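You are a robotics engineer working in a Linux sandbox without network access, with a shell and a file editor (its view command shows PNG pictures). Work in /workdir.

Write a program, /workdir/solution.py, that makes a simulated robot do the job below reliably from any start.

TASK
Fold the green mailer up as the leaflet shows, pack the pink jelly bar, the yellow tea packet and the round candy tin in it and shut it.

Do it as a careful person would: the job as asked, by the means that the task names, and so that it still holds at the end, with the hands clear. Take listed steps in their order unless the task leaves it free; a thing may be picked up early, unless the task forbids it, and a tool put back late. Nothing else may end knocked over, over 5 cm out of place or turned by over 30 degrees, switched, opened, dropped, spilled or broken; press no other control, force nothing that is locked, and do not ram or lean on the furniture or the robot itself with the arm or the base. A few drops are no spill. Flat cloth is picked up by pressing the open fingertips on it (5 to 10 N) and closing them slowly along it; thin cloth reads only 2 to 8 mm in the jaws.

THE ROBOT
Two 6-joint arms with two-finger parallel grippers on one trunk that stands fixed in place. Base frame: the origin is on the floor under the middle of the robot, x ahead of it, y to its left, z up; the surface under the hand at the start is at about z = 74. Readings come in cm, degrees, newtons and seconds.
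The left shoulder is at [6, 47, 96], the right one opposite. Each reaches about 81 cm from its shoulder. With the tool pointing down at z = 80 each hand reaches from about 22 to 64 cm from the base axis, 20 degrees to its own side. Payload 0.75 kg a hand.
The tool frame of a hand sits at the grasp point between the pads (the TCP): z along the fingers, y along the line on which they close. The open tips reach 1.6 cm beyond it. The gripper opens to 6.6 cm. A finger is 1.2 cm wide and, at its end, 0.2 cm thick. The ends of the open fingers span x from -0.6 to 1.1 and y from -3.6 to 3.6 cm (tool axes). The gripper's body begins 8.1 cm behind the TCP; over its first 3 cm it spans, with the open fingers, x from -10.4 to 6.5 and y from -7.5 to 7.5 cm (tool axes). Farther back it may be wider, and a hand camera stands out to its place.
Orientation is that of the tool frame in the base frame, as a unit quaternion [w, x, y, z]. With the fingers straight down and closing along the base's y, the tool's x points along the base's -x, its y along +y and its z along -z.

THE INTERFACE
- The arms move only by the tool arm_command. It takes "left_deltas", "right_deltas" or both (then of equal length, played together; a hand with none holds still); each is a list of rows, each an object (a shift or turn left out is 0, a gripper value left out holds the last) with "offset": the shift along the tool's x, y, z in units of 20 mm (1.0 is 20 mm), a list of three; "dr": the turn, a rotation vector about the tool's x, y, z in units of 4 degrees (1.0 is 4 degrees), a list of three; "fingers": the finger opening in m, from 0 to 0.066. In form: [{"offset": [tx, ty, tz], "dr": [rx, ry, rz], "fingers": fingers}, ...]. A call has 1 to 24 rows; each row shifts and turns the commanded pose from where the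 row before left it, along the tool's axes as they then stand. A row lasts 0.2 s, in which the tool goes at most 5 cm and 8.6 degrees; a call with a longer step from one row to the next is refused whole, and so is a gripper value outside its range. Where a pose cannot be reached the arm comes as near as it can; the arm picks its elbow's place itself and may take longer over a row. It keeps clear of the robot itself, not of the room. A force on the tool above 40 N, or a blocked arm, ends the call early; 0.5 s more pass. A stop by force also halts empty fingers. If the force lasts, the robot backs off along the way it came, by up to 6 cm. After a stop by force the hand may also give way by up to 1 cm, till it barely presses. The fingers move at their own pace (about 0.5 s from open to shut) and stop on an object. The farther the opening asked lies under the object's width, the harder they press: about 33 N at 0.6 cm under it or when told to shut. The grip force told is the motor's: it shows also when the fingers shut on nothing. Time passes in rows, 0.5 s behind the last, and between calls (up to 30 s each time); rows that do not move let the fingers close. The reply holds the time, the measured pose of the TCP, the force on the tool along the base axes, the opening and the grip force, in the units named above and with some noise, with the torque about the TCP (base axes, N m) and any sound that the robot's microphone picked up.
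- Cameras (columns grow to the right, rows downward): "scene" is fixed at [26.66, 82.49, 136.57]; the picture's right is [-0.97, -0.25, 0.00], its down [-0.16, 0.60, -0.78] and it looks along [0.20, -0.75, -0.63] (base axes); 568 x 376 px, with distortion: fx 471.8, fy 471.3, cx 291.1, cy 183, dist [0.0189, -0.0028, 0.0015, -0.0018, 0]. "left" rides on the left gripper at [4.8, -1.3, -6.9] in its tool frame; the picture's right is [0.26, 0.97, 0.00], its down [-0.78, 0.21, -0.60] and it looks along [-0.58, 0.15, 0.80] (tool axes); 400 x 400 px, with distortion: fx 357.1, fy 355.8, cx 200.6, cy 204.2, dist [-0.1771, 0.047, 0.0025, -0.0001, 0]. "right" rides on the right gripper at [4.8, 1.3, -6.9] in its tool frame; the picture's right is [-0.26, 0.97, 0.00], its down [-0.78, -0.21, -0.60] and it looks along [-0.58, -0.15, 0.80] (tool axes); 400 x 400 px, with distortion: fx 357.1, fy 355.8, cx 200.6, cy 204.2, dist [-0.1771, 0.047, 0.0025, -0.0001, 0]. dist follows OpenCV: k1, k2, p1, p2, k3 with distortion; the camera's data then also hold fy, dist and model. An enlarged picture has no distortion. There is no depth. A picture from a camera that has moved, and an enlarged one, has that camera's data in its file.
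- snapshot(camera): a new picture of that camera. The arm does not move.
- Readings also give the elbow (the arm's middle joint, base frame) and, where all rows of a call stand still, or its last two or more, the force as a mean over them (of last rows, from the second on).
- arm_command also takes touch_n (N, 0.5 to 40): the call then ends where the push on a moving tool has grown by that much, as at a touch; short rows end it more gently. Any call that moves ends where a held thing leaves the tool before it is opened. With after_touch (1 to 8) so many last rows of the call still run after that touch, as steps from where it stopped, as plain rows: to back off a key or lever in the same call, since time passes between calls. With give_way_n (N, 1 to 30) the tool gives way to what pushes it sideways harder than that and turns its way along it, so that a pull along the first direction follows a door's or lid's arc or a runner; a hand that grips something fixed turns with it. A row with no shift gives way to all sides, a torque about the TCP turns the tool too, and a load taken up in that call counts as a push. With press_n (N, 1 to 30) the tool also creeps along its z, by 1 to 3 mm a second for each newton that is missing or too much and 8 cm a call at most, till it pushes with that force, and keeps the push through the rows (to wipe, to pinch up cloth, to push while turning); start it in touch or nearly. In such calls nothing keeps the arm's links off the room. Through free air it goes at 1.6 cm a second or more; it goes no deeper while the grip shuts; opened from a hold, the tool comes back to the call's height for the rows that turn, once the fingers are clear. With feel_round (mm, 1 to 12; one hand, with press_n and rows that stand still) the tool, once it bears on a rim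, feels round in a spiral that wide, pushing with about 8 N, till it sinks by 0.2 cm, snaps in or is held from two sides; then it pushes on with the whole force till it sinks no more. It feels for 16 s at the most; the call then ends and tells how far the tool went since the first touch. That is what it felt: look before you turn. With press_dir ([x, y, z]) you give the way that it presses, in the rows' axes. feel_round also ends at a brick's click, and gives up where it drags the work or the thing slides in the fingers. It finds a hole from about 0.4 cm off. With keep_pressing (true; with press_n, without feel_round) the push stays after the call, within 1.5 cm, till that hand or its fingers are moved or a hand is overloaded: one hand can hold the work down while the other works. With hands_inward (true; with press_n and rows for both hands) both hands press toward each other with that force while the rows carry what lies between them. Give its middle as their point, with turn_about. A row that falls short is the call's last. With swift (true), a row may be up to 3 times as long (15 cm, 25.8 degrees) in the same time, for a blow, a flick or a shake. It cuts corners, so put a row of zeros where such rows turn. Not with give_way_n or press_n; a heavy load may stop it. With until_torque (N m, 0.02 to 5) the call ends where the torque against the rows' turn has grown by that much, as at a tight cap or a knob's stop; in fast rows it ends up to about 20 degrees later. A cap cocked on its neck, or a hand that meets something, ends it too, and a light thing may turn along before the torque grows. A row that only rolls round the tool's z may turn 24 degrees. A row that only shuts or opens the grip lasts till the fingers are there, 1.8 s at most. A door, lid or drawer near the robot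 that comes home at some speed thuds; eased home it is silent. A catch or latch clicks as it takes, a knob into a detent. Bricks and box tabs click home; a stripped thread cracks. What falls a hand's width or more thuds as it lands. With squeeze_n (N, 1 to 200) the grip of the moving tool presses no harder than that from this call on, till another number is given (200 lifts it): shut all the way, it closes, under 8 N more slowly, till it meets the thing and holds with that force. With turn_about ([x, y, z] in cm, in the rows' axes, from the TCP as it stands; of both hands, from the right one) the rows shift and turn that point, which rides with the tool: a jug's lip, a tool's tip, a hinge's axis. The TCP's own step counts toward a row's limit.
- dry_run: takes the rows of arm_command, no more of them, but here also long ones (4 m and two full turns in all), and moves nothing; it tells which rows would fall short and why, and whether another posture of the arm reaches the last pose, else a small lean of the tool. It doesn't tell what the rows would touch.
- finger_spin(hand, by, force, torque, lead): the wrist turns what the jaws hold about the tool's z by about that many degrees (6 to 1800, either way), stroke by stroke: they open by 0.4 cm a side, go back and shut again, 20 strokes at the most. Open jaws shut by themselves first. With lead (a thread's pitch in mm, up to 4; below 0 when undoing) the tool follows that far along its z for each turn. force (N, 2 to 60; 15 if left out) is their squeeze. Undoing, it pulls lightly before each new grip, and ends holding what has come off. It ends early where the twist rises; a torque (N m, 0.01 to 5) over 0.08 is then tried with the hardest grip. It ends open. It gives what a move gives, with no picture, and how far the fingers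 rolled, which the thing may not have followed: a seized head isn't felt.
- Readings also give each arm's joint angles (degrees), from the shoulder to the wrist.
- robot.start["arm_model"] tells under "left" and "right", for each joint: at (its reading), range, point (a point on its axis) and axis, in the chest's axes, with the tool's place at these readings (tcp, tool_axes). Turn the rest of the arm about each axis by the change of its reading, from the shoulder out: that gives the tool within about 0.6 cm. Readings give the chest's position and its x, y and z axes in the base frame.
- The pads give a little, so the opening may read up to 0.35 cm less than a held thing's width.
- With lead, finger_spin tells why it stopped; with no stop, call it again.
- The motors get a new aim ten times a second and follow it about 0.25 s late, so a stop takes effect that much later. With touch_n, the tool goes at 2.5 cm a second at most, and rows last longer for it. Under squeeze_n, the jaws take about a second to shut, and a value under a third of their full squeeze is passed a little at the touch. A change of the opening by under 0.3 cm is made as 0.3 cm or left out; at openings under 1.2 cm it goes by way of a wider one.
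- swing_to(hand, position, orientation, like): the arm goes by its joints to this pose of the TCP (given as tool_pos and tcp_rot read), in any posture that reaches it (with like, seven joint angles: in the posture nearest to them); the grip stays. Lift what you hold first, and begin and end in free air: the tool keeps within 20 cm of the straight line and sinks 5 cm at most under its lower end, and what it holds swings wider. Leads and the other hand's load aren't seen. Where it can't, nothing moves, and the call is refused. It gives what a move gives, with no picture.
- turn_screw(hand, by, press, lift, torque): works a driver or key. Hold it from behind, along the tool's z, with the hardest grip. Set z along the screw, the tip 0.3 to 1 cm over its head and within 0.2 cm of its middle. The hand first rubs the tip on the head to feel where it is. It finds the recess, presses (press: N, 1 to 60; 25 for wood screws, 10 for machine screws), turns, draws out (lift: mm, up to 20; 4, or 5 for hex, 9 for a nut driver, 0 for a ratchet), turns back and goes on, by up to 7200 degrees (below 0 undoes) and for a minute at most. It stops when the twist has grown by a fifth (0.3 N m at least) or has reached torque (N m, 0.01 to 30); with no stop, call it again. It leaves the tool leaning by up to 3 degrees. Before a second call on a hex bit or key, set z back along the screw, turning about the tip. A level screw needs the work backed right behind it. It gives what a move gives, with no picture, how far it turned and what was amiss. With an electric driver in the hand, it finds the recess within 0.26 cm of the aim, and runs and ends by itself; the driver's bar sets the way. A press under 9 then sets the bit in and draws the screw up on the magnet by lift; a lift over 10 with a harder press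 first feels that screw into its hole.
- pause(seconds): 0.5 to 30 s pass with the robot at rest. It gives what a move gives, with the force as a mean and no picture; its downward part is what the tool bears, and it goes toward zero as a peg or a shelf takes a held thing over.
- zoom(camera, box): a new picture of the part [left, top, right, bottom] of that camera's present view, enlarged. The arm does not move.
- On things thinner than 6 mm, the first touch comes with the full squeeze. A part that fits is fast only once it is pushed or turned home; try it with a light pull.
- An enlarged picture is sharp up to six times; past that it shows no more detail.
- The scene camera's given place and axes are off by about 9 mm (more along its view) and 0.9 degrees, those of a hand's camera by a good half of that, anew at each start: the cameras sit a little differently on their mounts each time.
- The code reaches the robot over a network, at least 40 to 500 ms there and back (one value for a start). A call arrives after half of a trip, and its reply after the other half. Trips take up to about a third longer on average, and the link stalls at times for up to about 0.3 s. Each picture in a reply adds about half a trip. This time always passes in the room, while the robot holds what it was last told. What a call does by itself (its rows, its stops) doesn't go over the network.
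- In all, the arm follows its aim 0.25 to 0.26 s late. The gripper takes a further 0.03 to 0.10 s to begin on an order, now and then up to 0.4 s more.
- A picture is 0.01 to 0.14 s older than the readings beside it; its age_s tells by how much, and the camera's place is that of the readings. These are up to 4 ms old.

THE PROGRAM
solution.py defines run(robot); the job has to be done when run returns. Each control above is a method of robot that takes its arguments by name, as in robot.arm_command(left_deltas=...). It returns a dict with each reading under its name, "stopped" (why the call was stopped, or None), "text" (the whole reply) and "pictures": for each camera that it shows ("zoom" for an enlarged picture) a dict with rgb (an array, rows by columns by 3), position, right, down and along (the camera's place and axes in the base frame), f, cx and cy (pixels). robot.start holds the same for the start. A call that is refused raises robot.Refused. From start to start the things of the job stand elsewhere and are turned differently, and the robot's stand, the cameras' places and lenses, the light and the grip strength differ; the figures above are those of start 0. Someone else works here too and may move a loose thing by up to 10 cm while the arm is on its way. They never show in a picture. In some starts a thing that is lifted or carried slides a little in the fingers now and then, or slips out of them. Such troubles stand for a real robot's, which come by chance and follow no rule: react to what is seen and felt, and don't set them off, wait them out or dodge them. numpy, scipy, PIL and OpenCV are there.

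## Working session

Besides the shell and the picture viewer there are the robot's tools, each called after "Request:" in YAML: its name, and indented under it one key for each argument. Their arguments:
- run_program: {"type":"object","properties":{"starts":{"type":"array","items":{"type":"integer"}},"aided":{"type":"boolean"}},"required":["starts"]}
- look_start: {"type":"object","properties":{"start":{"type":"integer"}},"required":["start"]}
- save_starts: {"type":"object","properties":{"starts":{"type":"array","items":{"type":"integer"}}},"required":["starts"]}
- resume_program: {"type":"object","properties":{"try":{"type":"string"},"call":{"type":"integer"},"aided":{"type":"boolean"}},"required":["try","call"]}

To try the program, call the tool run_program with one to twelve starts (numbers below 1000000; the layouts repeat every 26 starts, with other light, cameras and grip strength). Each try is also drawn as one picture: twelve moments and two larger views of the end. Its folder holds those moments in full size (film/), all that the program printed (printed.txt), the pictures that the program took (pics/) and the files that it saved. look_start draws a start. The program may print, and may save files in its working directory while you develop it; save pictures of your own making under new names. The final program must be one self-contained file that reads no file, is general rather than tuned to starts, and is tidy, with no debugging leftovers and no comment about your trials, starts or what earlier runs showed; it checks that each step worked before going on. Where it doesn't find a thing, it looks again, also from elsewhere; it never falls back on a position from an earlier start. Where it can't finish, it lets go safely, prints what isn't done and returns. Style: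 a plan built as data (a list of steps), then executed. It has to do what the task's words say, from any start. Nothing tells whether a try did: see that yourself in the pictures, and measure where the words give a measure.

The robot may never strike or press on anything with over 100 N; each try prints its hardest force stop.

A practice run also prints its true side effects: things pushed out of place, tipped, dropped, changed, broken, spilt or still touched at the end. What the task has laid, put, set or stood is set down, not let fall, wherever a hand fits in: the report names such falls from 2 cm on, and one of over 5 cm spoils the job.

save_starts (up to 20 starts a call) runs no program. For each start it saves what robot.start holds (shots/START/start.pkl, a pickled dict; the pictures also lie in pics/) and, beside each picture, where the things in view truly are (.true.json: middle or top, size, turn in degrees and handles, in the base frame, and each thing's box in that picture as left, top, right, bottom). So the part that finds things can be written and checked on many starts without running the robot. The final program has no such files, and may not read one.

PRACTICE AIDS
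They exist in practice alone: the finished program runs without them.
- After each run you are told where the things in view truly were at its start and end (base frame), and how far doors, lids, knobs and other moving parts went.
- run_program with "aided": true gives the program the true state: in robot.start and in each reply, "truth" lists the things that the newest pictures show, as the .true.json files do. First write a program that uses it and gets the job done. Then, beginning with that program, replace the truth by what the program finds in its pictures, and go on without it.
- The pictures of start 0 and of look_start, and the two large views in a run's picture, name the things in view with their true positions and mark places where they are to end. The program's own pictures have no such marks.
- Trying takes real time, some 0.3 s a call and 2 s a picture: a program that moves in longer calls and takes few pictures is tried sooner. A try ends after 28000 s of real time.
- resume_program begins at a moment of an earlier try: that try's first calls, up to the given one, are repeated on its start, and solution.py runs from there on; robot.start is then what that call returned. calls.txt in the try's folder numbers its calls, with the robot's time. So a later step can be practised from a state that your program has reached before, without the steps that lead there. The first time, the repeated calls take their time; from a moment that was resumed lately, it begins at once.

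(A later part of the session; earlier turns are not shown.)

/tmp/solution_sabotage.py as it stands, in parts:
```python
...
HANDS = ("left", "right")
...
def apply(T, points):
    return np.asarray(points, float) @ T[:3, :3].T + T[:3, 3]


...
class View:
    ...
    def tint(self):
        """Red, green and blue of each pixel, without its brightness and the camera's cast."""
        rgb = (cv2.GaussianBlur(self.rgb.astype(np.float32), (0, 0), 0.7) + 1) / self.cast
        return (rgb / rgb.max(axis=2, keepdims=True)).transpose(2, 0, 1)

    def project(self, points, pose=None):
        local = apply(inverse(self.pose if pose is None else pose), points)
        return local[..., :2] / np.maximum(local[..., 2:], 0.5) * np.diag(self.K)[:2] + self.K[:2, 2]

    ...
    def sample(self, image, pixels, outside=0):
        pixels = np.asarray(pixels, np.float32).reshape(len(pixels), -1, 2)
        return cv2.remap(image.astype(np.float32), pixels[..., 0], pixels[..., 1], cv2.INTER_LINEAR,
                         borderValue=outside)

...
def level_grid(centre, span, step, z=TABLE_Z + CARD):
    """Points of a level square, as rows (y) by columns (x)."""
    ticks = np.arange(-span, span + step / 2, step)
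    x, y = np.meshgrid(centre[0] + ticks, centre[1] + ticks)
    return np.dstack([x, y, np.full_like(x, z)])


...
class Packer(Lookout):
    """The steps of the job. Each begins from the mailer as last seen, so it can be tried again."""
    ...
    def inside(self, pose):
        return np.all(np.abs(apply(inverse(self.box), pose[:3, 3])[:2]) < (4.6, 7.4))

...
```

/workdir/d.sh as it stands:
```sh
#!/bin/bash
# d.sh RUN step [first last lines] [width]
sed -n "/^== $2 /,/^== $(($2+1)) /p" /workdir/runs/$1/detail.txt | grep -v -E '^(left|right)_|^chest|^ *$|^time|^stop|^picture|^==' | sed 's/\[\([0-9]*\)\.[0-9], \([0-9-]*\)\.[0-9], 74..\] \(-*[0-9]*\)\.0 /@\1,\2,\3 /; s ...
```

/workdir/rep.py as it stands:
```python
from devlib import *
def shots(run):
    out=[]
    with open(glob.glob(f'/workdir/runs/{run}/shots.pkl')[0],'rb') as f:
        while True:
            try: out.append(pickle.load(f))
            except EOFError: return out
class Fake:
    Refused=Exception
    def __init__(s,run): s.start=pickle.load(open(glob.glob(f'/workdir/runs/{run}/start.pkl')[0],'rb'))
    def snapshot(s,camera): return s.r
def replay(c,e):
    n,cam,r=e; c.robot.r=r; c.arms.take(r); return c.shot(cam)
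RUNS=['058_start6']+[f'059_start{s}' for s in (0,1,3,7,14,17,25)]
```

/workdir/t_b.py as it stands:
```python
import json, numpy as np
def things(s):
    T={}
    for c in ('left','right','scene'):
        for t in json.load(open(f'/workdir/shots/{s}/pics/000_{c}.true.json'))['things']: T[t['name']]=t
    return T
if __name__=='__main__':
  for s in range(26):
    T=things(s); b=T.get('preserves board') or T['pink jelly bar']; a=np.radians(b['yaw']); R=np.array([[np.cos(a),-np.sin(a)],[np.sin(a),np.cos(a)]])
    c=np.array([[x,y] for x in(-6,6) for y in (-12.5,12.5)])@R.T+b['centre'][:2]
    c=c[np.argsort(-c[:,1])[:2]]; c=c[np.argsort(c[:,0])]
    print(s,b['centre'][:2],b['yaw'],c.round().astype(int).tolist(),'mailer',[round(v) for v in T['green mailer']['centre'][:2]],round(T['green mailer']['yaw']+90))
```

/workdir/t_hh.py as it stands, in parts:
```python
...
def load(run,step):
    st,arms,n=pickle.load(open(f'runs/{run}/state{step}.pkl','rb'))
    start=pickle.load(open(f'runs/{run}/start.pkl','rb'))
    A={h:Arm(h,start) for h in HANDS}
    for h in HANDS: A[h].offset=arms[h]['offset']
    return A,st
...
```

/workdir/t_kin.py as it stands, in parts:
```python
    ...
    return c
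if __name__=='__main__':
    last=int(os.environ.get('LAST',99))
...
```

```bash
cd /workdir && grep -n "def clearance" -A 22 src/cell.py; grep -n "def card_points" -A 14 src/cell.py;  grep -n "def reach" -A 50 src/cell.py; grep -n "def play" -A 40 src/cell.py; sed -n 1,60p src/dev.py | cut -c1-200
```

```text
105:    def clearance(self, hand, pose, opening, cloud):
106-        """How far (cm) the hand and its load keep from these points, the table and the leaflet."""
107-        planes, corners, _ = hand_shape(hand, round(2 * max(opening, self.arms[hand].width * (hand in self.load))) / 2)
108-        if hand in self.load:
109-            planes, corners = planes + [self.load[hand][0]], np.vstack([corners, self.load[hand][1]])
110-        local = apply(inverse(pose), cloud)
111-        local = local[(np.abs(local - [-2.5, 0, -9]) < [13, 11, 14]).all(axis=1)]
112-        x, _, z = apply(pose, corners).T
113-        gaps = [3.0, z.min() - TABLE_Z, (self.leaflet_x + 0.3 * (z - TABLE_Z) - x).min()]
114-        if len(local):
115-            gaps += [(local @ part[:, :3].T + part[:, 3]).max(axis=1).min() for part in planes]
116-        return min(gaps)
117-
118-    def route(self, hand, goal, opening):
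119-        """Joint paths through free air from where the hand is to a pose: away, across, and in."""
120-        arm, cloud = self.arms[hand], self.obstacles(hand)
121-        ends = [arm.q + arm.offset, arm.kin.solve(goal)]
122-        if not arm.allows(ends[1], opening):
123-            raise Trouble(f"the {hand} hand does not reach")
124-        openings = [arm.opening, opening]
125-
126-        def stretch(a, b):
127-            fine = [arm.kin.pose(a + (b - a) * t) for t in np.linspace(0, 1, 5)]
98:    def card_points(self, **folds):
99-        frames = panel_frames(self.folds | folds, self.box)
100-        return np.vstack([apply(frames[name], points) for name, points in CARD_POINTS.items()])
101-
102-    def obstacles(self, hand):
103-        return np.vstack([self.card_points(), self.arm_points(other(hand)), *self.things.values()])
104-
105-    def clearance(self, hand, pose, opening, cloud):
106-        """How far (cm) the hand and its load keep from these points, the table and the leaflet."""
107-        planes, corners, _ = hand_shape(hand, round(2 * max(opening, self.arms[hand].width * (hand in self.load))) / 2)
108-        if hand in self.load:
109-            planes, corners = planes + [self.load[hand][0]], np.vstack([corners, self.load[hand][1]])
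110-        local = apply(inverse(pose), cloud)
111-        local = local[(np.abs(local - [-2.5, 0, -9]) < [13, 11, 14]).all(axis=1)]
112-        x, _, z = apply(pose, corners).T
162:    def reach(self, hand, pose, opening):
163-        """Go to a pose through free air."""
164-        self.arms.settle(hand)
165-        path, openings = self.route(hand, pose, opening)
166-        self.arms.play({hand: path}, {hand: openings}, free=True)
167-
168-    def travel(self, hand, k):
169-        self.idle.discard(hand)
170-        self.reach(hand, self.box @ key_pose(k), k[OPENING])
171-        self.keys[hand] = k
172-
173-    def park(self, hand):
174-        self.reach(hand, self.HOME[hand], OPEN)
175-        self.idle.add(hand)
176-
177-    def make_way(self, hand, poses, *clouds):
178-        """Park the other hand if it is idle and near any of these poses or points."""
179-        if other(hand) in self.idle:
180-            own = np.vstack([*clouds, *(apply(pose, hand_shape(hand, OPEN)[2][::4]) for pose in poses)])
181-            if KDTree(self.arm_points(other(hand))).query(own, distance_upper_bound=5)[0].min() < 5:
182-                self.park(other(hand))
183-
184-    def follow(self, hand, keys, step=1.5, turn=7.5, grip=None, rest=False, **options):
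185-        """Move from the hand's last key through these, pushing as they say."""
186-        rows = []
187-        for k in keys:
188-            rows += between(self.keys[hand], k, step, turn)
189-            self.keys[hand] = k
190-        self.arms.play({hand: [self.box @ key_pose(k) for k in rows]},
191-                       {hand: [k[OPENING] for k in rows] if grip is None else grip},
192-                       {hand: [(apply(self.box, k[POINT]), self.box[:3, :3] @ k[PUSH]) for k in rows]}, rest, **options)
193-
194-    def regrip(self, hand):
195-        """Note where a gripping hand truly is on the mailer."""
196-        k = self.keys[hand]
197-        self.keys[hand] = carried(k, inverse(self.box) @ self.arms[hand].true @ inverse(key_pose(k)))
198-        return self.keys[hand]
199-
200-    def play(self, moves):
201-        """Carry out a list of moves."""
202-        for hand, keys, options in moves:
203-            self.make_way(hand, [self.box @ key_pose(k) for k in keys])
204-            if options is None:
205-                self.travel(hand, keys[0])
206-            else:
207-                self.follow(hand, keys, **options)
208-
209-    def body_margin(self, places, points):
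210-        """For each place of the mailer (x, y, heading): how far these points of its frame keep from the robot."""
211-        columns, index = np.unique(places * [1, 0, 1], axis=0, return_inverse=True)
212-        x = standing(columns)[:, 0] @ np.insert(points, 3, 1, axis=1).T
200:    def play(self, moves):
201-        """Carry out a list of moves."""
202-        for hand, keys, options in moves:
203-            self.make_way(hand, [self.box @ key_pose(k) for k in keys])
204-            if options is None:
205-                self.travel(hand, keys[0])
206-            else:
207-                self.follow(hand, keys, **options)
208-
209-    def body_margin(self, places, points):
210-        """For each place of the mailer (x, y, heading): how far these points of its frame keep from the robot."""
211-        columns, index = np.unique(places * [1, 0, 1], axis=0, return_inverse=True)
212-        x = standing(columns)[:, 0] @ np.insert(points, 3, 1, axis=1).T
213-        return np.maximum(x - 18.4, points[:, 2] - 10.4).min(axis=1)[index.ravel()]
214-
215-    def margins(self, places, points):
216-        """Likewise: how far they keep from the leaflet, and from the board with its things."""
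217-        points = np.insert(points[points[:, 2] < points[:, 2].min() + 14], 3, 1, axis=1).T
218-        boxes, height = standing(places), points[2]
219-        u, v = (np.abs(row @ boxes @ points) for row in inverse(self.board)[:2])
220-        outside = np.maximum(u - BOARD[0] / 2, v - BOARD[1] / 2)
221-        over_board, over_items = (np.minimum(height - top, 8 * (height - top)) for top in (1, 2.8))
222-        return np.array([self.leaflet_x + 0.3 * height - boxes[:, 0] @ points,
223-                         np.minimum(np.maximum(outside, over_board),
224-                                    np.maximum(outside + 1.5, over_items))]).min(axis=2)
225-
226-    def card_room(self, places):
227-        """For each place of the mailer: its room from the robot, the leaflet, the board and the table's edge."""
228-        frames = panel_frames(self.folds)
229-        outline = np.vstack([apply(frames[name], points) for name, points in OUTLINES.items()])
230-        leaflet, board = self.margins(places, outline)
231-        return np.array([self.body_margin(places, outline) + 0.9, leaflet + 1, np.minimum(board - 0.5, 4 * board),
232-                         places[:, 0] - self.table_x - 3])
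233-
234-    def joint_rooms(self, hand, paths):
235-        """For each path of tool poses: the room that it has in the arm's reach and in its joints' ranges."""
236-        arm = self.arms[hand]
237-        q, spare = arm.kin.solve_all(paths)
238-        q = np.degrees(q - arm.offset)
239-        rolls = q[..., [3, 5]]
240-        flips = (np.abs(np.diff(rolls, axis=1, prepend=rolls[:, :1])) > 150).any(axis=2)


import glob, pickle, sys, time, traceback
LOG = []
LOCAL = False


class Spy:
    """Development only: records every call."""
    def __init__(self, robot):
        self.r = robot
        self.start = robot.start
        self.Refused = robot.Refused
        self.last = self.newest = robot.start
        self.n = 0
        self.shots = {}

    def __getattr__(self, name):
        def call(**kw):
            r = getattr(self.r, name)(**kw)
            self.n += 1; self.newest = r
            if name != 'dry_run': self.last = {**self.last, **r}
            if LOCAL: return r
            if name == 'snapshot':
                self.shots[kw['camera']] = {**self.last, 'pictures': r['pictures']}
            with open('text.txt', 'a') as f: print('---', self.n, name, {k: (len(v) if k.endswith('deltas') else v) for k, v in kw.items()}, r.get('stopped'), '\n' + r['text'], file=f)
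            return r
        return call


def truth_box(truth):
    th = {t['name']: t for t in truth}
    m = th['green mailer']
    a = np.radians(m['yaw'] + 90)
    return frame(rz(a), [m['centre'][0], m['centre'][1], TABLE_Z])


def angles(truth):
    found = {t['name'][13:]: t['now'] for t in truth if 'now' in t}
    th = {t['name'][13:]: t for t in truth if 'pivot' in t}
    m = [t for t in truth if t['name'] == 'green mailer']
    if m and m[0]['tilt'] < 2:
        B = inverse(truth_box(truth))
        for wall, e, kids in (('back wall', 1, ('lid', 'left back ear', 'right back ear')), ('front wall', -1, ('left front ear', 'right front ear'))):
            P = [apply(B, th[k]['pivot']) for k in kids if k in th]
            if wall not in found and P:
                found[wall] = float(np.mean([np.degrees(np.arctan2(p[2] - 0.15, e * p[0] - 5.15)) for p in P]))
    return found


def say(*a):
    with open('log.txt', 'a') as f:
        print(*a, file=f)


def detail(*a):
    if LOCAL: return say(*a)
    with open('detail.txt', 'a') as f:
        print(*a, file=f)
```

```bash
cd /workdir && ./d.sh 079_start92 14 | cut -c1-200 | head -40; ls runs/079_start92/pics | head -50; sed -n 165,200p src/dev.py | cut -c1-220; grep -n "def level_grid" -A 8 src/vision.py; grep -n "def find_packet" -A 5 src/vision.py
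```

```text
340 ITEM candy tin (array([53.4, -28.9, 74.9]), 0) [([52.5, -29.4, 75.8], 71.0)]
342 ITEM candy tin (array([53.4, -28.9, 74.9]), 0) [([52.5, -29.4, 75.8], 71.0)]
347 LOOK l m0 [42.7 -1.5 5.6] l=-15 lw=9 miss [-0. -0.12] 0.5 true 
348 to r [-0.09 -2.94 8.74] lag0.2 w4.84/9 [-8 -10 0] @42,-1,-85 bw=89 fw=89 lwt=80 l=-14 rbe=89 rfe=89 riw=98 row=90 rwt=81 tf=-1 
TROUBLE Trouble(slipped)
354 LOOK lr m0 [42.7 -1.4 5.4] l=-15 lw=11 miss [-0. 0.] 0.2 true 
356 ITEM candy tin False [([42.3, -5.4, 76.6], -179.0)]
358 ITEM candy tin False [([42.3, -5.4, 76.6], -179.0)]
360 ITEM candy tin False [([42.3, -5.4, 76.6], -179.0)]
362 ITEM candy tin False [([42.3, -5.4, 76.6], -179.0)]
364 ITEM candy tin False [([42.3, -5.4, 76.6], -179.0)]
365 ITEM candy tin False [([42.3, -5.4, 76.6], -179.0)]
367 ITEM candy tin False [([42.3, -5.4, 76.6], -179.0)]
369 ITEM candy tin False [([42.3, -5.4, 76.6], -179.0)]
371 ITEM candy tin False [([42.3, -5.4, 76.6], -179.0)]
372 ITEM candy tin False [([42.3, -5.4, 76.6], -179.0)]
374 ITEM candy tin False [([42.3, -5.4, 76.6], -179.0)]
376 ITEM candy tin False [([42.3, -5.4, 76.6], -179.0)]
TROUBLE Trouble(the candy tin is not found)
380 LOOK lr m0 [42.8 -1.4 5.4] l=-15 lw=11 miss [0.02 0.] 0.2 true 
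382 ITEM candy tin False [([42.3, -5.4, 76.6], -179.0)]
384 ITEM candy tin False [([42.3, -5.4, 76.6], -179.0)]
386 ITEM candy tin False [([42.3, -5.4, 76.6], -179.0)]
388 ITEM candy tin False [([42.3, -5.4, 76.6], -179.0)]
390 ITEM candy tin False [([42.3, -5.4, 76.6], -179.0)]
391 ITEM candy tin False [([42.3, -5.4, 76.6], -179.0)]
393 ITEM candy tin False [([42.3, -5.4, 76.6], -179.0)]
395 ITEM candy tin False [([42.3, -5.4, 76.6], -179.0)]
397 ITEM candy tin False [([42.3, -5.4, 76.6], -179.0)]
398 ITEM candy tin False [([42.3, -5.4, 76.6], -179.0)]
400 ITEM candy tin False [([42.3, -5.4, 76.6], -179.0)]
402 ITEM candy tin False [([42.3, -5.4, 76.6], -179.0)]
TROUBLE Trouble(the candy tin is not found)
406 LOOK lr m0 [42.8 -1.4 5.4] l=-16 lw=11 miss [0.03 0.04] 0.3 true 
408 ITEM candy tin False [([42.3, -5.4, 76.6], -179.0)]
410 ITEM candy tin False [([42.3, -5.4, 76.6], -179.0)]
412 ITEM candy tin False [([42.3, -5.4, 76.6], -179.0)]
414 ITEM candy tin False [([42.3, -5.4, 76.6], -179.0)]
416 ITEM candy tin False [([42.3, -5.4, 76.6], -179.0)]
417 ITEM candy tin False [([42.3, -5.4, 76.6], -179.0)]
330_right.json
330_right.png
331_left.json
331_left.png
332_zoom.json
332_zoom.png
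334_right.json
334_right.png
337_right.json
337_right.png
343_left.json
343_left.png
344_zoom.json
344_zoom.png
351_left.json
351_left.png
352_right.json
352_right.png
353_zoom.json
353_zoom.png
355_right.json
355_right.png
357_right.json
357_right.png
360_right.json
360_right.png
363_right.json
363_right.png
365_right.json
365_right.png
370_left.json
370_left.png
371_zoom.json
371_zoom.png
376_left.json
376_left.png
377_right.json
377_right.png
378_zoom.json
378_zoom.png
380_right.json
380_right.png
383_right.json
383_right.png
385_right.json
385_right.png
388_right.json
388_right.png
390_right.json
390_right.png
        if any(x['name'] == 'green mailer' for x in t):
            d = inverse(self.shift @ fine_box(t)) @ self.box
            miss = f"miss {d[:2, 3]} {np.degrees(np.arctan2(d[1, 0], d[0, 0])):.1f} true " + short({k: v or 3 for k, v in true.items() if abs(self.folds[k] - v) > 3})
        detail(self.robot.n, 'LOOK', ''.join(v.hand[0] for v in views), f'm{misfit:.0f}', self.place().round(1), short({k: v for k, v in self.folds.items() if k not in self.fixed}), miss)
        return misfit

    def note(self, view, name, near, span):
        t = [t for t in self.robot.last.get('truth', []) if t['name'] == ITEMNAME[name]]
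        if LOCAL:
            self.items[name] = frame(rz(np.radians(t[0]['yaw'])), (*t[0]['centre'][:2], t[0]['centre'][2] - 0.9)); self.things[name] = apply(self.items[name], slab(ITEMS[name]))
            return True
        found = super().note(view, name, near, span)
        with open('items.pkl', 'ab') as f: pickle.dump((self.robot.n, name, near, span, view.raw, t), f)
        P = self.items.get(name)
        detail(self.robot.n, 'ITEM', name, found and (P[:3, 3], round(np.degrees(np.arctan2(P[1, 0], P[0, 0])))), [(x['centre'], x['yaw']) for x in t])
        return found

    def pack(self, name, ys):
        super().pack(name, ys)
        t = [t for t in self.robot.last.get('truth', []) if t['name'] == ITEMNAME[name]]
        B, P = inverse(self.box) @ self.shift, self.packed[name]
        (say if self.attempt or abs(P[1, 3] - ys[0]) > 1 else detail)(self.robot.n, 'INSIDE', name, P[:3, 3], round(np.degrees(np.arctan2(P[1, 0], P[0, 0]))), 'true', [(apply(B, x['centre']), round(x['yaw'] - self.place(

    def log(self, h, tag=''):
        r = self.robot.last
        w = self.arms[h].width / 2; T = inverse(self.box) @ self.arms[h].true; f = self.keys[h][FINGER] if h in self.keys else 0
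        detail(self.robot.n, r['time'], tag, h[0], apply(T, TIP + [0, f * w, 0]), f'lag{np.linalg.norm(T[:3, 3] - key_pose(self.keys[h])[:3, 3]):.1f}', f'w{2*w:.2f}/{r[h + "_gripper_force"]:.0f}', np.round(self.box[:3, :
        if LOCAL: self.robot.r.snap(f'{self.robot.n} {tag}')

    def follow(self, hand, keys, *a, **kw):
        try: super().follow(hand, keys, *a, **kw)
        except Stopped as e: self.log(hand, 'STOP ' + str(e)); detail(self.robot.last['text'][-400:]); raise
        self.log(hand, 'go')

    def travel(self, hand, k):
        super().travel(hand, k); self.log(hand, 'to')
158:def level_grid(centre, span, step, z=TABLE_Z + CARD):
159-    """Points of a level square, as rows (y) by columns (x)."""
160-    ticks = np.arange(-span, span + step / 2, step)
161-    x, y = np.meshgrid(centre[0] + ticks, centre[1] + ticks)
162-    return np.dstack([x, y, np.full_like(x, z)])
163-
164-
165-def find_blank(views, centre, span, headings, step=0.5):
166-    """The place of the flat blank that best covers the green in these views, and how much of it (cm2) is seen."""
212:def find_packet(view, name, near, span, level):
213-    """The pose of the pink or the yellow packet that stands on this level, or None."""
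214-    size = np.array(ITEMS[name])
215-    r, g, b = view.tint()
216-    coloured = (r - g > 0.18) & (b - g > -0.05) if name == "jelly bar" else (g - b > 0.34) & (r > 0.97) & (g > 0.72)
217-    coloured = cv2.morphologyEx(coloured.astype(np.uint8), cv2.MORPH_CLOSE, np.ones((7, 7))) > 0
```

```bash
cd /workdir && cat > t_tin_in.py <<'EOF'
import pickle, numpy as np, cv2, sys
L=[]
with open(f'runs/{sys.argv[1]}/items.pkl','rb') as f:
    while True:
        try: L.append(pickle.load(f))
        except EOFError: break
ims=[]
for n,name,near,span,raw,t in L:
    if name=='candy tin' and n in map(int,sys.argv[2:]):
        im=raw['rgb'][...,::-1].copy(); cv2.putText(im,str(n),(5,20),0,0.6,(0,0,255),2); ims.append(im)
cv2.imwrite('v/tin_in.png', np.hstack(ims))
EOF
python t_tin_in.py 079_start92 358 360 362 364
```

```text
Traceback (most recent call last):
  File "/workdir/t_tin_in.py", line 10, in <module>
    im=raw['rgb'][...,::-1].copy(); cv2.putText(im,str(n),(5,20),0,0.6,(0,0,255),2); ims.append(im)
       ~~~^^^^^^^
KeyError: 'rgb'
```

View /workdir/v/tin_in.png

```text
The path /workdir/v/tin_in.png does not exist. Please provide a valid path.
```

```bash
cd /workdir && grep -n "raw" src/*.py | grep -v -i draw | cut -c1-200; sed -n 1,110p src/vision.py; ls t_*.py
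```

```text
src/dev.py:147:        view = super().shot(hand); view.raw = self.robot.shots[hand]
src/dev.py:155:                pickle.dump(dict(n=self.robot.n, number=self.number, raws={v.hand: v.raw for v in views}, box=prior[0], folds=prior[1], parts=list(expected), expected=expected, fixed=di
src/dev.py:177:        with open('items.pkl', 'ab') as f: pickle.dump((self.robot.n, name, near, span, view.raw, t), f)


# ---- Pictures: calibration, the table and the items ----

class View:
    """A picture without lens distortion, with the camera's stated pose and a map of the green card."""

    def __init__(self, picture):
        rgb = np.ascontiguousarray(picture["rgb"])
        self.K = np.array([[picture["f"], 0, picture["cx"]], [0, picture.get("fy", picture["f"]), picture["cy"]],
                           [0, 0, 1]])
        if "dist" in picture:
            rgb = cv2.undistort(rgb, self.K, np.array(picture["dist"], float))
        self.rgb = rgb
        self.height, self.width = rgb.shape[:2]
        u, _, vt = np.linalg.svd(np.array([picture["right"], picture["down"], picture["along"]], float).T)
        self.stated = frame(u @ vt, picture["position"])
        self.pose = self.stated.copy()
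        self.hidden = rgb.max(axis=2) == 0
        self.cast = np.ones(3)
        r, g, b = cv2.GaussianBlur(rgb.astype(np.float32), (0, 0), 0.7).transpose(2, 0, 1)
        excess = np.minimum(g - r, g - (r + b) / 2)
        self.green = (excess > 0.12 * g + 2.5) & (g - b > 0.04 * g)
        core = cv2.erode(self.green.astype(np.uint8), np.ones((3, 3))).astype(np.float32)
        level = cv2.GaussianBlur(excess * core, (0, 0), 3) / (cv2.GaussianBlur(core, (0, 0), 3) + 1e-4)
        self.soft = np.where(level > 4, np.clip(excess / np.maximum(level, 4), 0, 1), 0).astype(np.float32)
        self.dark = cv2.morphologyEx(((g < 80) & ~self.green).astype(np.uint8), cv2.MORPH_OPEN, np.ones((13, 13))) > 0

    def evidence(self):
        """For each pixel: 1 for green card, -1 for anything else, 0 where the robot may hide it."""
        return np.where(self.hidden | self.dark, 0, 2 * self.soft - 1).astype(np.float32)

    def find_cast(self):
        """The colour that the grey table has in this picture."""
        rgb = self.rgb + 1.0
        grey = (~(self.hidden | self.dark | self.green) & (rgb.min(axis=2) > 0.75 * rgb.max(axis=2))
                & (rgb.max(axis=2) < 245))
        return unit(np.median(rgb[grey], axis=0) if grey.sum() > 2000 else np.ones(3))

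    def tint(self):
        """Red, green and blue of each pixel, without its brightness and the camera's cast."""
        rgb = (cv2.GaussianBlur(self.rgb.astype(np.float32), (0, 0), 0.7) + 1) / self.cast
        return (rgb / rgb.max(axis=2, keepdims=True)).transpose(2, 0, 1)

    def project(self, points, pose=None):
        local = apply(inverse(self.pose if pose is None else pose), points)
        return local[..., :2] / np.maximum(local[..., 2:], 0.5) * np.diag(self.K)[:2] + self.K[:2, 2]

    def rays(self, pixels):
        flat = (np.asarray(pixels, float) - self.K[:2, 2]) / np.diag(self.K)[:2]
        return np.concatenate([flat, np.ones_like(flat[..., :1])], axis=-1) @ self.pose[:3, :3].T

    def on_level(self, pixels, z):
        """Where the rays through these pixels meet a level."""
        rays = self.rays(pixels)
        return self.pose[:3, 3] + rays * ((z - self.pose[2, 3]) / np.minimum(rays[..., 2:], -1e-3))

    def sample(self, image, pixels, outside=0):
        pixels = np.asarray(pixels, np.float32).reshape(len(pixels), -1, 2)
        return cv2.remap(image.astype(np.float32), pixels[..., 0], pixels[..., 1], cv2.INTER_LINEAR,
                         borderValue=outside)

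    def posed(self, pose):
        view = copy(self)
        view.pose = pose
        return view

    def covered(self, hulls, margin):
        """The pixels that these convex bodies cover."""
        mask = np.zeros((self.height, self.width), np.uint8)
        for hull in hulls:
            if apply(inverse(self.pose), hull)[:, 2].min() > 3:
                cv2.fillConvexPoly(mask, cv2.convexHull(self.project(hull).astype(np.int32)), 1)
        return cv2.distanceTransform(1 - mask, cv2.DIST_L2, 3) <= margin


def outline_in(view, frames, levels):
    """For the outline's samples, at these levels (cm) in the card or, with None, on the side that is seen: their flat
    places, true places, pixels, normals in the picture, and how squarely the card's edge faces the camera there."""
    T = np.array([frames[name] for name in NAMES])[EDGE_PANEL]
    if levels is None:
        above = np.einsum("ni,ni->n", T[:, :3, 2], view.pose[:3, 3] - T[:, :3, 3]) > CARD / 2
        levels = CARD * np.where(EDGE_CUT, above, EDGE_ODD)
    flat = np.c_[EDGE_POINT, levels + np.zeros(len(T)), np.ones(len(T))]
    points = np.einsum("nij,nj->ni", T, flat)[:, :3]
    outward = np.einsum("nij,nj->ni", T[:, :3, :2], EDGE_OUT)
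    pixels, sight = view.project(points), view.pose[:3, 3] - points
    along = view.project(points + 0.1 * np.cross(T[:, :3, 2], outward)) - pixels
    normal = along[:, ::-1] * [1, -1] / (np.linalg.norm(along, axis=1, keepdims=True) + 1e-9)
    normal *= np.where(np.sum(normal * (view.project(points + 0.1 * outward) - pixels), axis=1) < 0, -1, 1)[:, None]
    return flat, points, pixels, normal, np.sum(outward * sight, axis=1) / np.linalg.norm(sight, axis=1)


def match_edges(view, frames, reach, facing_below=1.0):
    """Pairs the mailer's visible outline with green borders in the picture, up to reach pixels away.
    Gives the samples' numbers, flat places, normals in the picture, found pixels, and the numbers looked for."""
    eye = view.pose[:3, 3]
    flat, points, pixels, normal, facing = outline_in(view, frames, None)
    keep = np.flatnonzero((pixels > 4).all(axis=1) & (pixels < [view.width - 5, view.height - 5]).all(axis=1)
                          & (facing * EDGE_CUT < facing_below))
    if len(keep):
        probes = pixels[keep, None] + normal[keep, None] * np.array([-2.5, -0.7, 0.9, 2.2])[:, None]
        depth, green = (v.reshape(-1, 4) for v in cast(frames, eye, view.rays(probes).reshape(-1, 3)))
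        own = (points[keep] - eye) @ view.pose[:3, 2]
        clear = view.sample(view.hidden, probes).max(axis=1) == 0
        green = np.where(EDGE_CUT[keep, None], green, np.isfinite(depth))
        keep = keep[clear & green[:, :2].all(axis=1) & ~green[:, 2:].any(axis=1) & (np.abs(depth[:, 1] - own) < 0.5)]
    if not len(keep):
        return keep, flat[keep], normal[keep], pixels[keep], keep
    steps = np.arange(-reach - 3, reach + 3.01, 0.5)
t_all.py
t_b.py
t_c10.py
t_c11.py
t_c3.py
t_c4.py
t_c5.py
t_c6.py
t_c7.py
t_c8.py
t_c9.py
t_cal.py
t_cal2.py
t_cb.py
t_ear.py
t_end.py
t_f1.py
t_f2.py
t_flick.py
t_fr.py
t_g1.py
t_h2.py
t_h3.py
t_h4.py
t_h5.py
t_hh.py
t_i1.py
t_i2.py
t_i3.py
t_k2.py
t_k3.py
t_kin.py
t_l1.py
t_l2.py
t_l3.py
t_l4.py
t_lay.py
t_mv.py
t_mv2.py
t_ph.py
t_r3.py
t_r4.py
t_roll.py
t_room.py
t_room2.py
t_s1.py
t_s2.py
t_s4.py
t_sh.py
t_slot.py
t_st.py
t_tin_in.py
t_top.py
t_v1.py
t_v10.py
t_v11.py
t_v12.py
t_v2.py
t_v3.py
t_v4.py
t_v5.py
t_v6.py
t_v7.py
t_v8.py
t_v9.py
t_x.py
```

```bash
cd /workdir && sed -i "s/raw\['rgb'\]/raw['pictures']['right']['rgb']/" t_tin_in.py && python t_tin_in.py 079_start92 358 360 362 364; cat t_i3.py | cut -c1-220; ls runs/*/items.pkl | wc -l
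```

```text
from rep import *
from t_b import things
import time
cal=pickle.load(open('cal.pkl','rb')); ims=[]
for run in RUNS:
    c=Lookout(Fake(run)); S=shots(run); c.errors,c.fingers,c.box,c.casts=cal[run]
    V=[replay(c,e) for e in S if e[1]!='scene']; T=things(int(run[9:])); txt=''
    for n,tn in zip(ITEMS,('pink jelly bar','yellow tea packet','round candy tin')):
        for v in (V[-3],V[-2],V[-1]):
            t=time.time(); P=find_item(v,n,(43,-20),22,74.9)
            if P is None: txt+=' -'; continue
            txt+=f" {P[:2,3]-T[tn]['centre'][:2]}" + (f"{(np.degrees(np.arctan2(P[1,0],P[0,0]))-T[tn]['yaw']+90)%180-90:.0f}" if n!='candy tin' else '')
        txt+=f' ({time.time()-t:.2f})|'
    print(run[9:],txt)
43
```

View /workdir/v/tin_in.png

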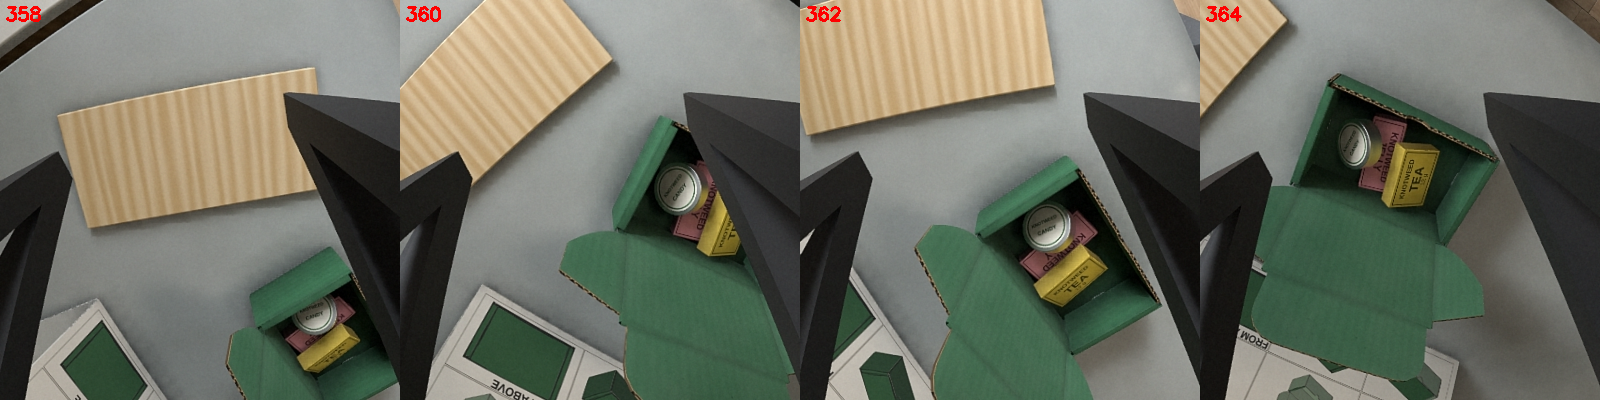

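```bash
cd /workdir && cat rep.py | cut -c1-200 | head -40; sed -n 200,290p src/dev.py | cut -c1-240
```

```text
from devlib import *
def shots(run):
    out=[]
    with open(glob.glob(f'/workdir/runs/{run}/shots.pkl')[0],'rb') as f:
        while True:
            try: out.append(pickle.load(f))
            except EOFError: return out
class Fake:
    Refused=Exception
    def __init__(s,run): s.start=pickle.load(open(glob.glob(f'/workdir/runs/{run}/start.pkl')[0],'rb'))
    def snapshot(s,camera): return s.r
def replay(c,e):
    n,cam,r=e; c.robot.r=r; c.arms.take(r); return c.shot(cam)
RUNS=['058_start6']+[f'059_start{s}' for s in (0,1,3,7,14,17,25)]
        super().travel(hand, k); self.log(hand, 'to')

    def reach(self, hand, pose, opening):
        try: super().reach(hand, pose, opening)
        except Trouble as e: detail(self.robot.n, 'REACH', hand, pose[:3, 3], repr(e)); raise
        if self.robot.last.get('touch'): detail('TOUCH on the way', hand, self.robot.last['touch'])

    def park(self, hand):
        super().park(hand); detail(self.robot.n, 'park', hand)

    def slide(self, place):
        detail('slide', self.place(), '->', place); super().slide(place)

    def drag(self, place, *a):
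        detail('drag', self.place(), '->', place); super().drag(place, *a); self.log(a[0][0], 'dragged')

    def why(self, p, moves, limit):
        tight = lambda rows, names: [f'{n}{v[0]:.1f}' for n, v in zip(names.split(), rows) if v[0] < limit]
        return ','.join([h[0] + '.' + n for h in HANDS for n in dict.fromkeys(tight(self.hand_rooms(h, moves, p[None]), 'reach j2 pitch roll body leaflet board' + ' edge dig' * 99))] + ['c.' + n for n in tight(self.card_room(p[None]), 'body

    def spot(self, moves, *a):
        p, room = super().spot(moves, *a)
        if room < 1: detail('spot', p, f'{room:.1f}', self.why(p, moves, 1))
        return p, room

    def let_all_go(self):
        e = sys.exc_info()[1]
        say('  !', self.robot.n, repr(e)[:150], [f.name for f in traceback.extract_tb(e.__traceback__)[1:4]]); detail('TROUBLE', repr(e))
        super().let_all_go()


def short(folds):
    return ' '.join(''.join(w[0] for w in k.split()) + 'l' * (k == 'flap') + f'={v:.0f}' for k, v in folds.items() if abs(v) >= 3)


def develop(robot, resume=None, first=0, last=99, mode='vision', prepare=None):
    Lab.MODE = 'truth' if LOCAL else mode
    c = Lab(robot, resume); amiss = None
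    if prepare: prepare(c)
    try:
        for c.number in range(c.number if resume else first, min(last + 1, len(PLAN))):
            words, *step = PLAN[c.number]; step[0] = getattr(Lab, step[0].__name__)
            c.save(); detail('==', c.number, words); n = c.robot.n
            amiss = carry_out(c, *step)
            say(c.number, f'[{n}]', words[:28], 'FAILED' if amiss else f'x{c.attempt + 1}', f"t={c.robot.last['time']:.0f} cpu={time.process_time() - c.t0:.0f}", c.place().round().astype(int), short({k: c.folds[k] for k in step[2]}))
            if amiss: break
        else:
            c.number += 1; c.save()
        if last >= len(PLAN) - 1 or amiss:
            for h in HANDS:
                with suppress(Trouble): c.park(h)
        if not LOCAL: say('end', brief(c.truth()) if c.aided else short(c.folds))
    except Exception:
        say(traceback.format_exc()[-900:])
    return c
```

```bash
cd /workdir && sed -n 95,150p src/dev.py | cut -c1-240; cat devlib.py | head -20; cat mk.sh; ls runs/076_start92/
```

```text
class Lab(Packer):
    """Development only: logs, records looks, may use the true state, and saves its state for resuming."""
    MODE = 'truth'
    SKIP = ('robot', 'arms')

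    def __init__(self, robot, resume=None):
        np.set_printoptions(precision=2, suppress=True, linewidth=200)
        super().__init__(Spy(robot))
        self.number, self.shift, self.t0 = 0, np.eye(4), time.process_time()
        self.aided = 'truth' in robot.start
        if resume:
            saved = [pickle.load(open(f, 'rb')) for f in glob.glob(f'/workdir/runs/{resume}*/state*.pkl')]
            state, arms, self.robot.n = min(saved, key=lambda e: abs(e[0]['clock'] - robot.start['time']) + 10 * np.linalg.norm(e[1]['left']['pose'][:3, 3] - robot.start['left_tool_pos']))
            self.__dict__.update({k: v for k, v in state.items() if k not in ('t0', 'aided')})
            for h in HANDS: self.arms[h].__dict__.update({k: v for k, v in arms[h].items()})
            self.arms.take({**robot.start, 'text': ''}) if 'left_tool_pos' in robot.start else None
        else:
            self.cam = {k: v for k, v in robot.start['pictures']['scene'].items() if k != 'rgb'}
        if not LOCAL: pickle.dump(robot.start, open('start.pkl', 'wb'))

    def save(self):
        if LOCAL: return
        if 'left_tool_pos' not in self.robot.newest: self.arms.take(self.robot.pause(seconds=0.5))
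        self.clock = self.robot.last['time']
        state = {k: v for k, v in self.__dict__.items() if k not in self.SKIP}
        pickle.dump((state, {h: {k: v for k, v in self.arms[h].__dict__.items() if k != 'kin'} for h in HANDS}, self.robot.n), open(f'state{self.number}.pkl', 'wb'))

    def truth(self):
        """The true state of all that the hands' newest pictures and an enlarged scene picture show."""
        found = {t['name']: t for r in self.robot.shots.values() if r['time'] == self.robot.last['time'] for t in r.get('truth', [])}
        if not LOCAL: found.update({t['name']: t for t in zoom_at(self.robot, self.cam, self.card_points().mean(axis=0), 46).get('truth', [])})
        else: found = {t['name']: t for t in self.robot.last['truth']}
        return list(found.values())

    def explore(self):
        if not LOCAL:
            super().explore()
            if self.aided:
                self.robot.snapshot(camera='scene'); self.shift = self.box @ inverse(fine_box(self.robot.last['truth']))
                say('miss', self.box[:2, 3] - fine_box(self.robot.last['truth'])[:2, 3], np.degrees(rotvec(self.shift[:3, :3])[2]).round(1))
            say('found', self.place(), self.table_x, self.leaflet_x, self.board[:2, 3], *(np.degrees(self.arms[h].offset).round(1) for h in HANDS))
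            return
        t = self.robot.last['truth']; self.box = fine_box(t); b = [x for x in t if 'board' in x['name']][0]
        for h in HANDS: self.arms.settle(h)
        x = self.card_points()[:, 0]
        self.board, self.table_x, self.leaflet_x = standing((*b['centre'][:2], b['yaw'])), min(x.min(), 20), max(59, x.max())
        self.things['board'] = apply(self.board, slab(BOARD))

    def shot(self, hand):
        if LOCAL: return None
        view = super().shot(hand); view.raw = self.robot.shots[hand]
        return view

    def estimate(self, views, expected):
import sys,pickle,json,glob
import numpy as np
np.set_printoptions(precision=2,suppress=True,linewidth=170)
src=''.join(open(f'/workdir/src/{n}.py').read() for n in ['arm','model','motion','cell','vision','fit','look','ops','task','dev'])
exec(src)
from PIL import Image, ImageDraw
def fine_box(truth):
    B=truth_box(truth); P=[];Q=[]
    ref={'back wall':(5.15,0),'front wall':(-5.15,0),'lid':(10.95,0)}
    for n,s in(('left',1),('right',-1)):
        ref.update({n+' outer wall':(0,s*8.33),n+' wall top':(0,s*14.13),n+' inner wall':(0,s*14.79),n+' back ear':(8.13,s*8),n+' front ear':(-8.13,s*8)})
    for t in truth:
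        if t['name'][13:] in ref: P.append(ref[t['name'][13:]]);Q.append(t['pivot'][:2])
    P=np.array(P);Q=np.array(Q);p=P-P.mean(0);q=Q-Q.mean(0)
    a=np.arctan2((p[:,0]*q[:,1]-p[:,1]*q[:,0]).sum(),(p*q).sum())
    return frame(rz(a),[*(Q.mean(0)-rz(a)[:2,:2]@P.mean(0)),74])
def overlay(view,frames,match=None,s=1):
    im=cv2.resize(view.rgb,None,fx=s,fy=s,interpolation=cv2.INTER_CUBIC).copy()
    if match is None: match=match_edges(view,frames,3)
    T=np.array([frames[n] for n in NAMES])[EDGE_PANEL]
#!/bin/bash
# usage: ./mk.sh "arguments of develop()"   or   ./mk.sh final
cd /workdir/src
if [ "$1" = final ]; then cat arm.py model.py motion.py cell.py vision.py fit.py look.py ops.py task.py > ../solution.py; exit; fi
cat arm.py model.py motion.py cell.py vision.py fit.py look.py ops.py task.py dev.py $2 > ../solution.py
printf "\n\ndef run(robot):\n    develop(robot, $1)\n" >> ../solution.py
calls.txt
detail.txt
film
film.png
inside.pkl
items.pkl
log.txt
looks.pkl
pics
printed.txt
solution.py
start.pkl
state0.pkl
state1.pkl
state10.pkl
state11.pkl
state12.pkl
state13.pkl
state14.pkl
state15.pkl
state16.pkl
state17.pkl
state18.pkl
state19.pkl
state2.pkl
state20.pkl
state21.pkl
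state3.pkl
state4.pkl
state5.pkl
state6.pkl
state7.pkl
state8.pkl
state9.pkl
text.txt
```

```bash
cd /workdir && cat > t_pale.py <<'EOF'
from rep import *
def load(f):
    L=[]
    with open(f,'rb') as g:
        while True:
            try: L.append(pickle.load(g))
            except EOFError: return L
def lab(run,k=14):
    c=Packer(Fake(run)); state,arms,_=pickle.load(open(f'runs/{run}/state{k}.pkl','rb'))
    c.__dict__.update(state)
    for h in HANDS: c.arms[h].__dict__.update(arms[h])
    return c
def area(view,box,least):
    rim=level_grid((0,0),6.2,0.2,6); rim=apply(box,rim[:,np.abs(rim[0,:,0])<4.3])
    pale=(view.tint().min(axis=0)>least)&~view.hidden&~view.dark&~view.green
    pale=cv2.morphologyEx(pale.astype(np.uint8),cv2.MORPH_OPEN,np.ones((3,3)))
    px=view.project(rim); m=view.sample(pale,px)>0.5
    return round(m.sum()*0.04,1)
if __name__=='__main__':
  for f in sorted(glob.glob('runs/*/inside.pkl')):
    run=f.split('/')[1]
    try: c=lab(run)
    except Exception as e: continue
    out=[]
    for n,name,level,box,raw,t in load(f):
        v=replay(c,(n,'right',{**raw,'text':''})); out.append((name[:3],area(v,box,0.8),area(v,box,0.7)))
    print(run,*[f'{a}:{b},{c}' for a,b,c in out])
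  c=lab('079_start92')
  for n,name,near,span,raw,t in load('runs/079_start92/items.pkl'):
    if name=='candy tin' and n<378:
        v=replay(c,(n,'right',{**raw,'text':''})); print(n,area(v,c.box,0.8),area(v,c.box,0.7),end=' | ')
EOF
python t_pale.py
```

```text
062_start1 jel:0.0,4.4 tea:0.0,3.4 can:15.8,18.4
062_start21 jel:0.0,3.5 tea:0.0,2.0 can:16.2,18.4
062_start4 jel:0.0,5.0 tea:0.0,4.3 can:16.4,19.7
062_start6 jel:0.0,5.1 tea:0.0,4.6 can:16.1,20.2
062_start9 jel:0.0,5.6 tea:0.0,3.1 can:15.5,17.8
067_start10 jel:0.0,4.1 tea:0.0,1.9 can:15.9,17.9
067_start28 jel:0.0,5.3 tea:0.0,3.6 can:16.4,20.6
067_start48 jel:0.0,3.8 tea:0.0,3.0 can:16.3,20.2
067_start49 jel:0.0,10.4 tea:0.0,7.8 can:16.0,19.7
067_start51 jel:0.0,4.8 tea:0.0,3.3 can:16.3,20.3
068_start54 jel:0.0,13.3 tea:0.0,6.2 can:16.7,22.4
068_start62 jel:0.0,5.4 tea:0.0,5.4 can:16.1,20.9
068_start65 jel:0.0,1.0 tea:0.0,1.3 can:15.8,16.6
068_start74 jel:0.0,2.2 tea:0.0,1.8 can:15.4,16.7
068_start75 jel:0.0,4.8 tea:0.0,3.2 can:16.0,18.8
068_start76 jel:0.0,4.2 tea:0.0,1.2 can:16.1,18.6
068_start77 jel:0.0,5.2 tea:0.0,3.8 can:16.0,20.8
069_start78 jel:0.0,5.2 tea:0.0,2.7 can:16.5,20.2
069_start79 jel:0.0,9.3 tea:0.0,6.1 can:17.0,23.1
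069_start81 jel:0.0,4.7 tea:0.0,3.2 can:16.5,21.4
069_start82 jel:0.0,5.4 tea:0.0,5.3
069_start84 jel:0.0,2.8 tea:0.0,2.4 can:16.6,20.0
069_start85 jel:0.0,5.6 tea:0.0,4.7 can:17.0,22.8
069_start86 jel:0.0,4.8 tea:0.0,4.9 can:16.5,19.8
069_start87 jel:0.0,3.5 tea:0.0,1.7 can:16.2,18.8
069_start88 jel:0.0,2.8 tea:0.0,1.6 can:16.2,19.8
069_start89 jel:0.0,4.0 tea:0.0,3.1 can:16.3,20.3
076_start100 jel:0.0,1.6 tea:0.0,2.8 can:16.4,19.8
076_start101 jel:0.0,2.8 tea:0.0,2.5 can:16.2,18.9
076_start102 jel:0.0,4.6 tea:0.0,3.3 can:16.2,20.4
076_start103 jel:0.0,3.8 tea:0.0,3.4 can:16.7,21.3
076_start106 jel:0.0,5.1 tea:0.0,3.7 can:16.2,20.8
076_start109 jel:0.0,2.9 tea:0.0,1.4 can:16.3,20.1
076_start90 jel:0.0,3.4 tea:0.0,2.3 can:16.2,19.8
076_start91 jel:0.0,4.3 tea:0.0,3.8 can:16.4,20.2
076_start92 jel:0.0,1.9 tea:0.0,1.8 can:15.2,16.4
076_start95 jel:0.0,3.1 tea:0.0,2.6 can:16.4,18.1
289 0.0 0.0 | 309 0.0 0.5 | 311 0.0 0.5 | 313 0.0 1.4 | 316 0.0 0.5 | 333 0.0 0.2 | 335 0.0 0.2 | 337 0.0 0.1 | 340 0.0 0.2 | 342 0.0 0.0 | 356 9.4 9.7 | 358 8.2 8.4 | 360 7.4 8.4 | 362 8.3 9.1 | 364 6.3 7.2 | 365 6.2 7.1 | 367 9.3 9.9 | 369 8.4 9.4 | 371 8.1 8.6 | 372 8.1 8.7 | 374 0.0 0.0 | 376 0.0 0.0 | 
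```

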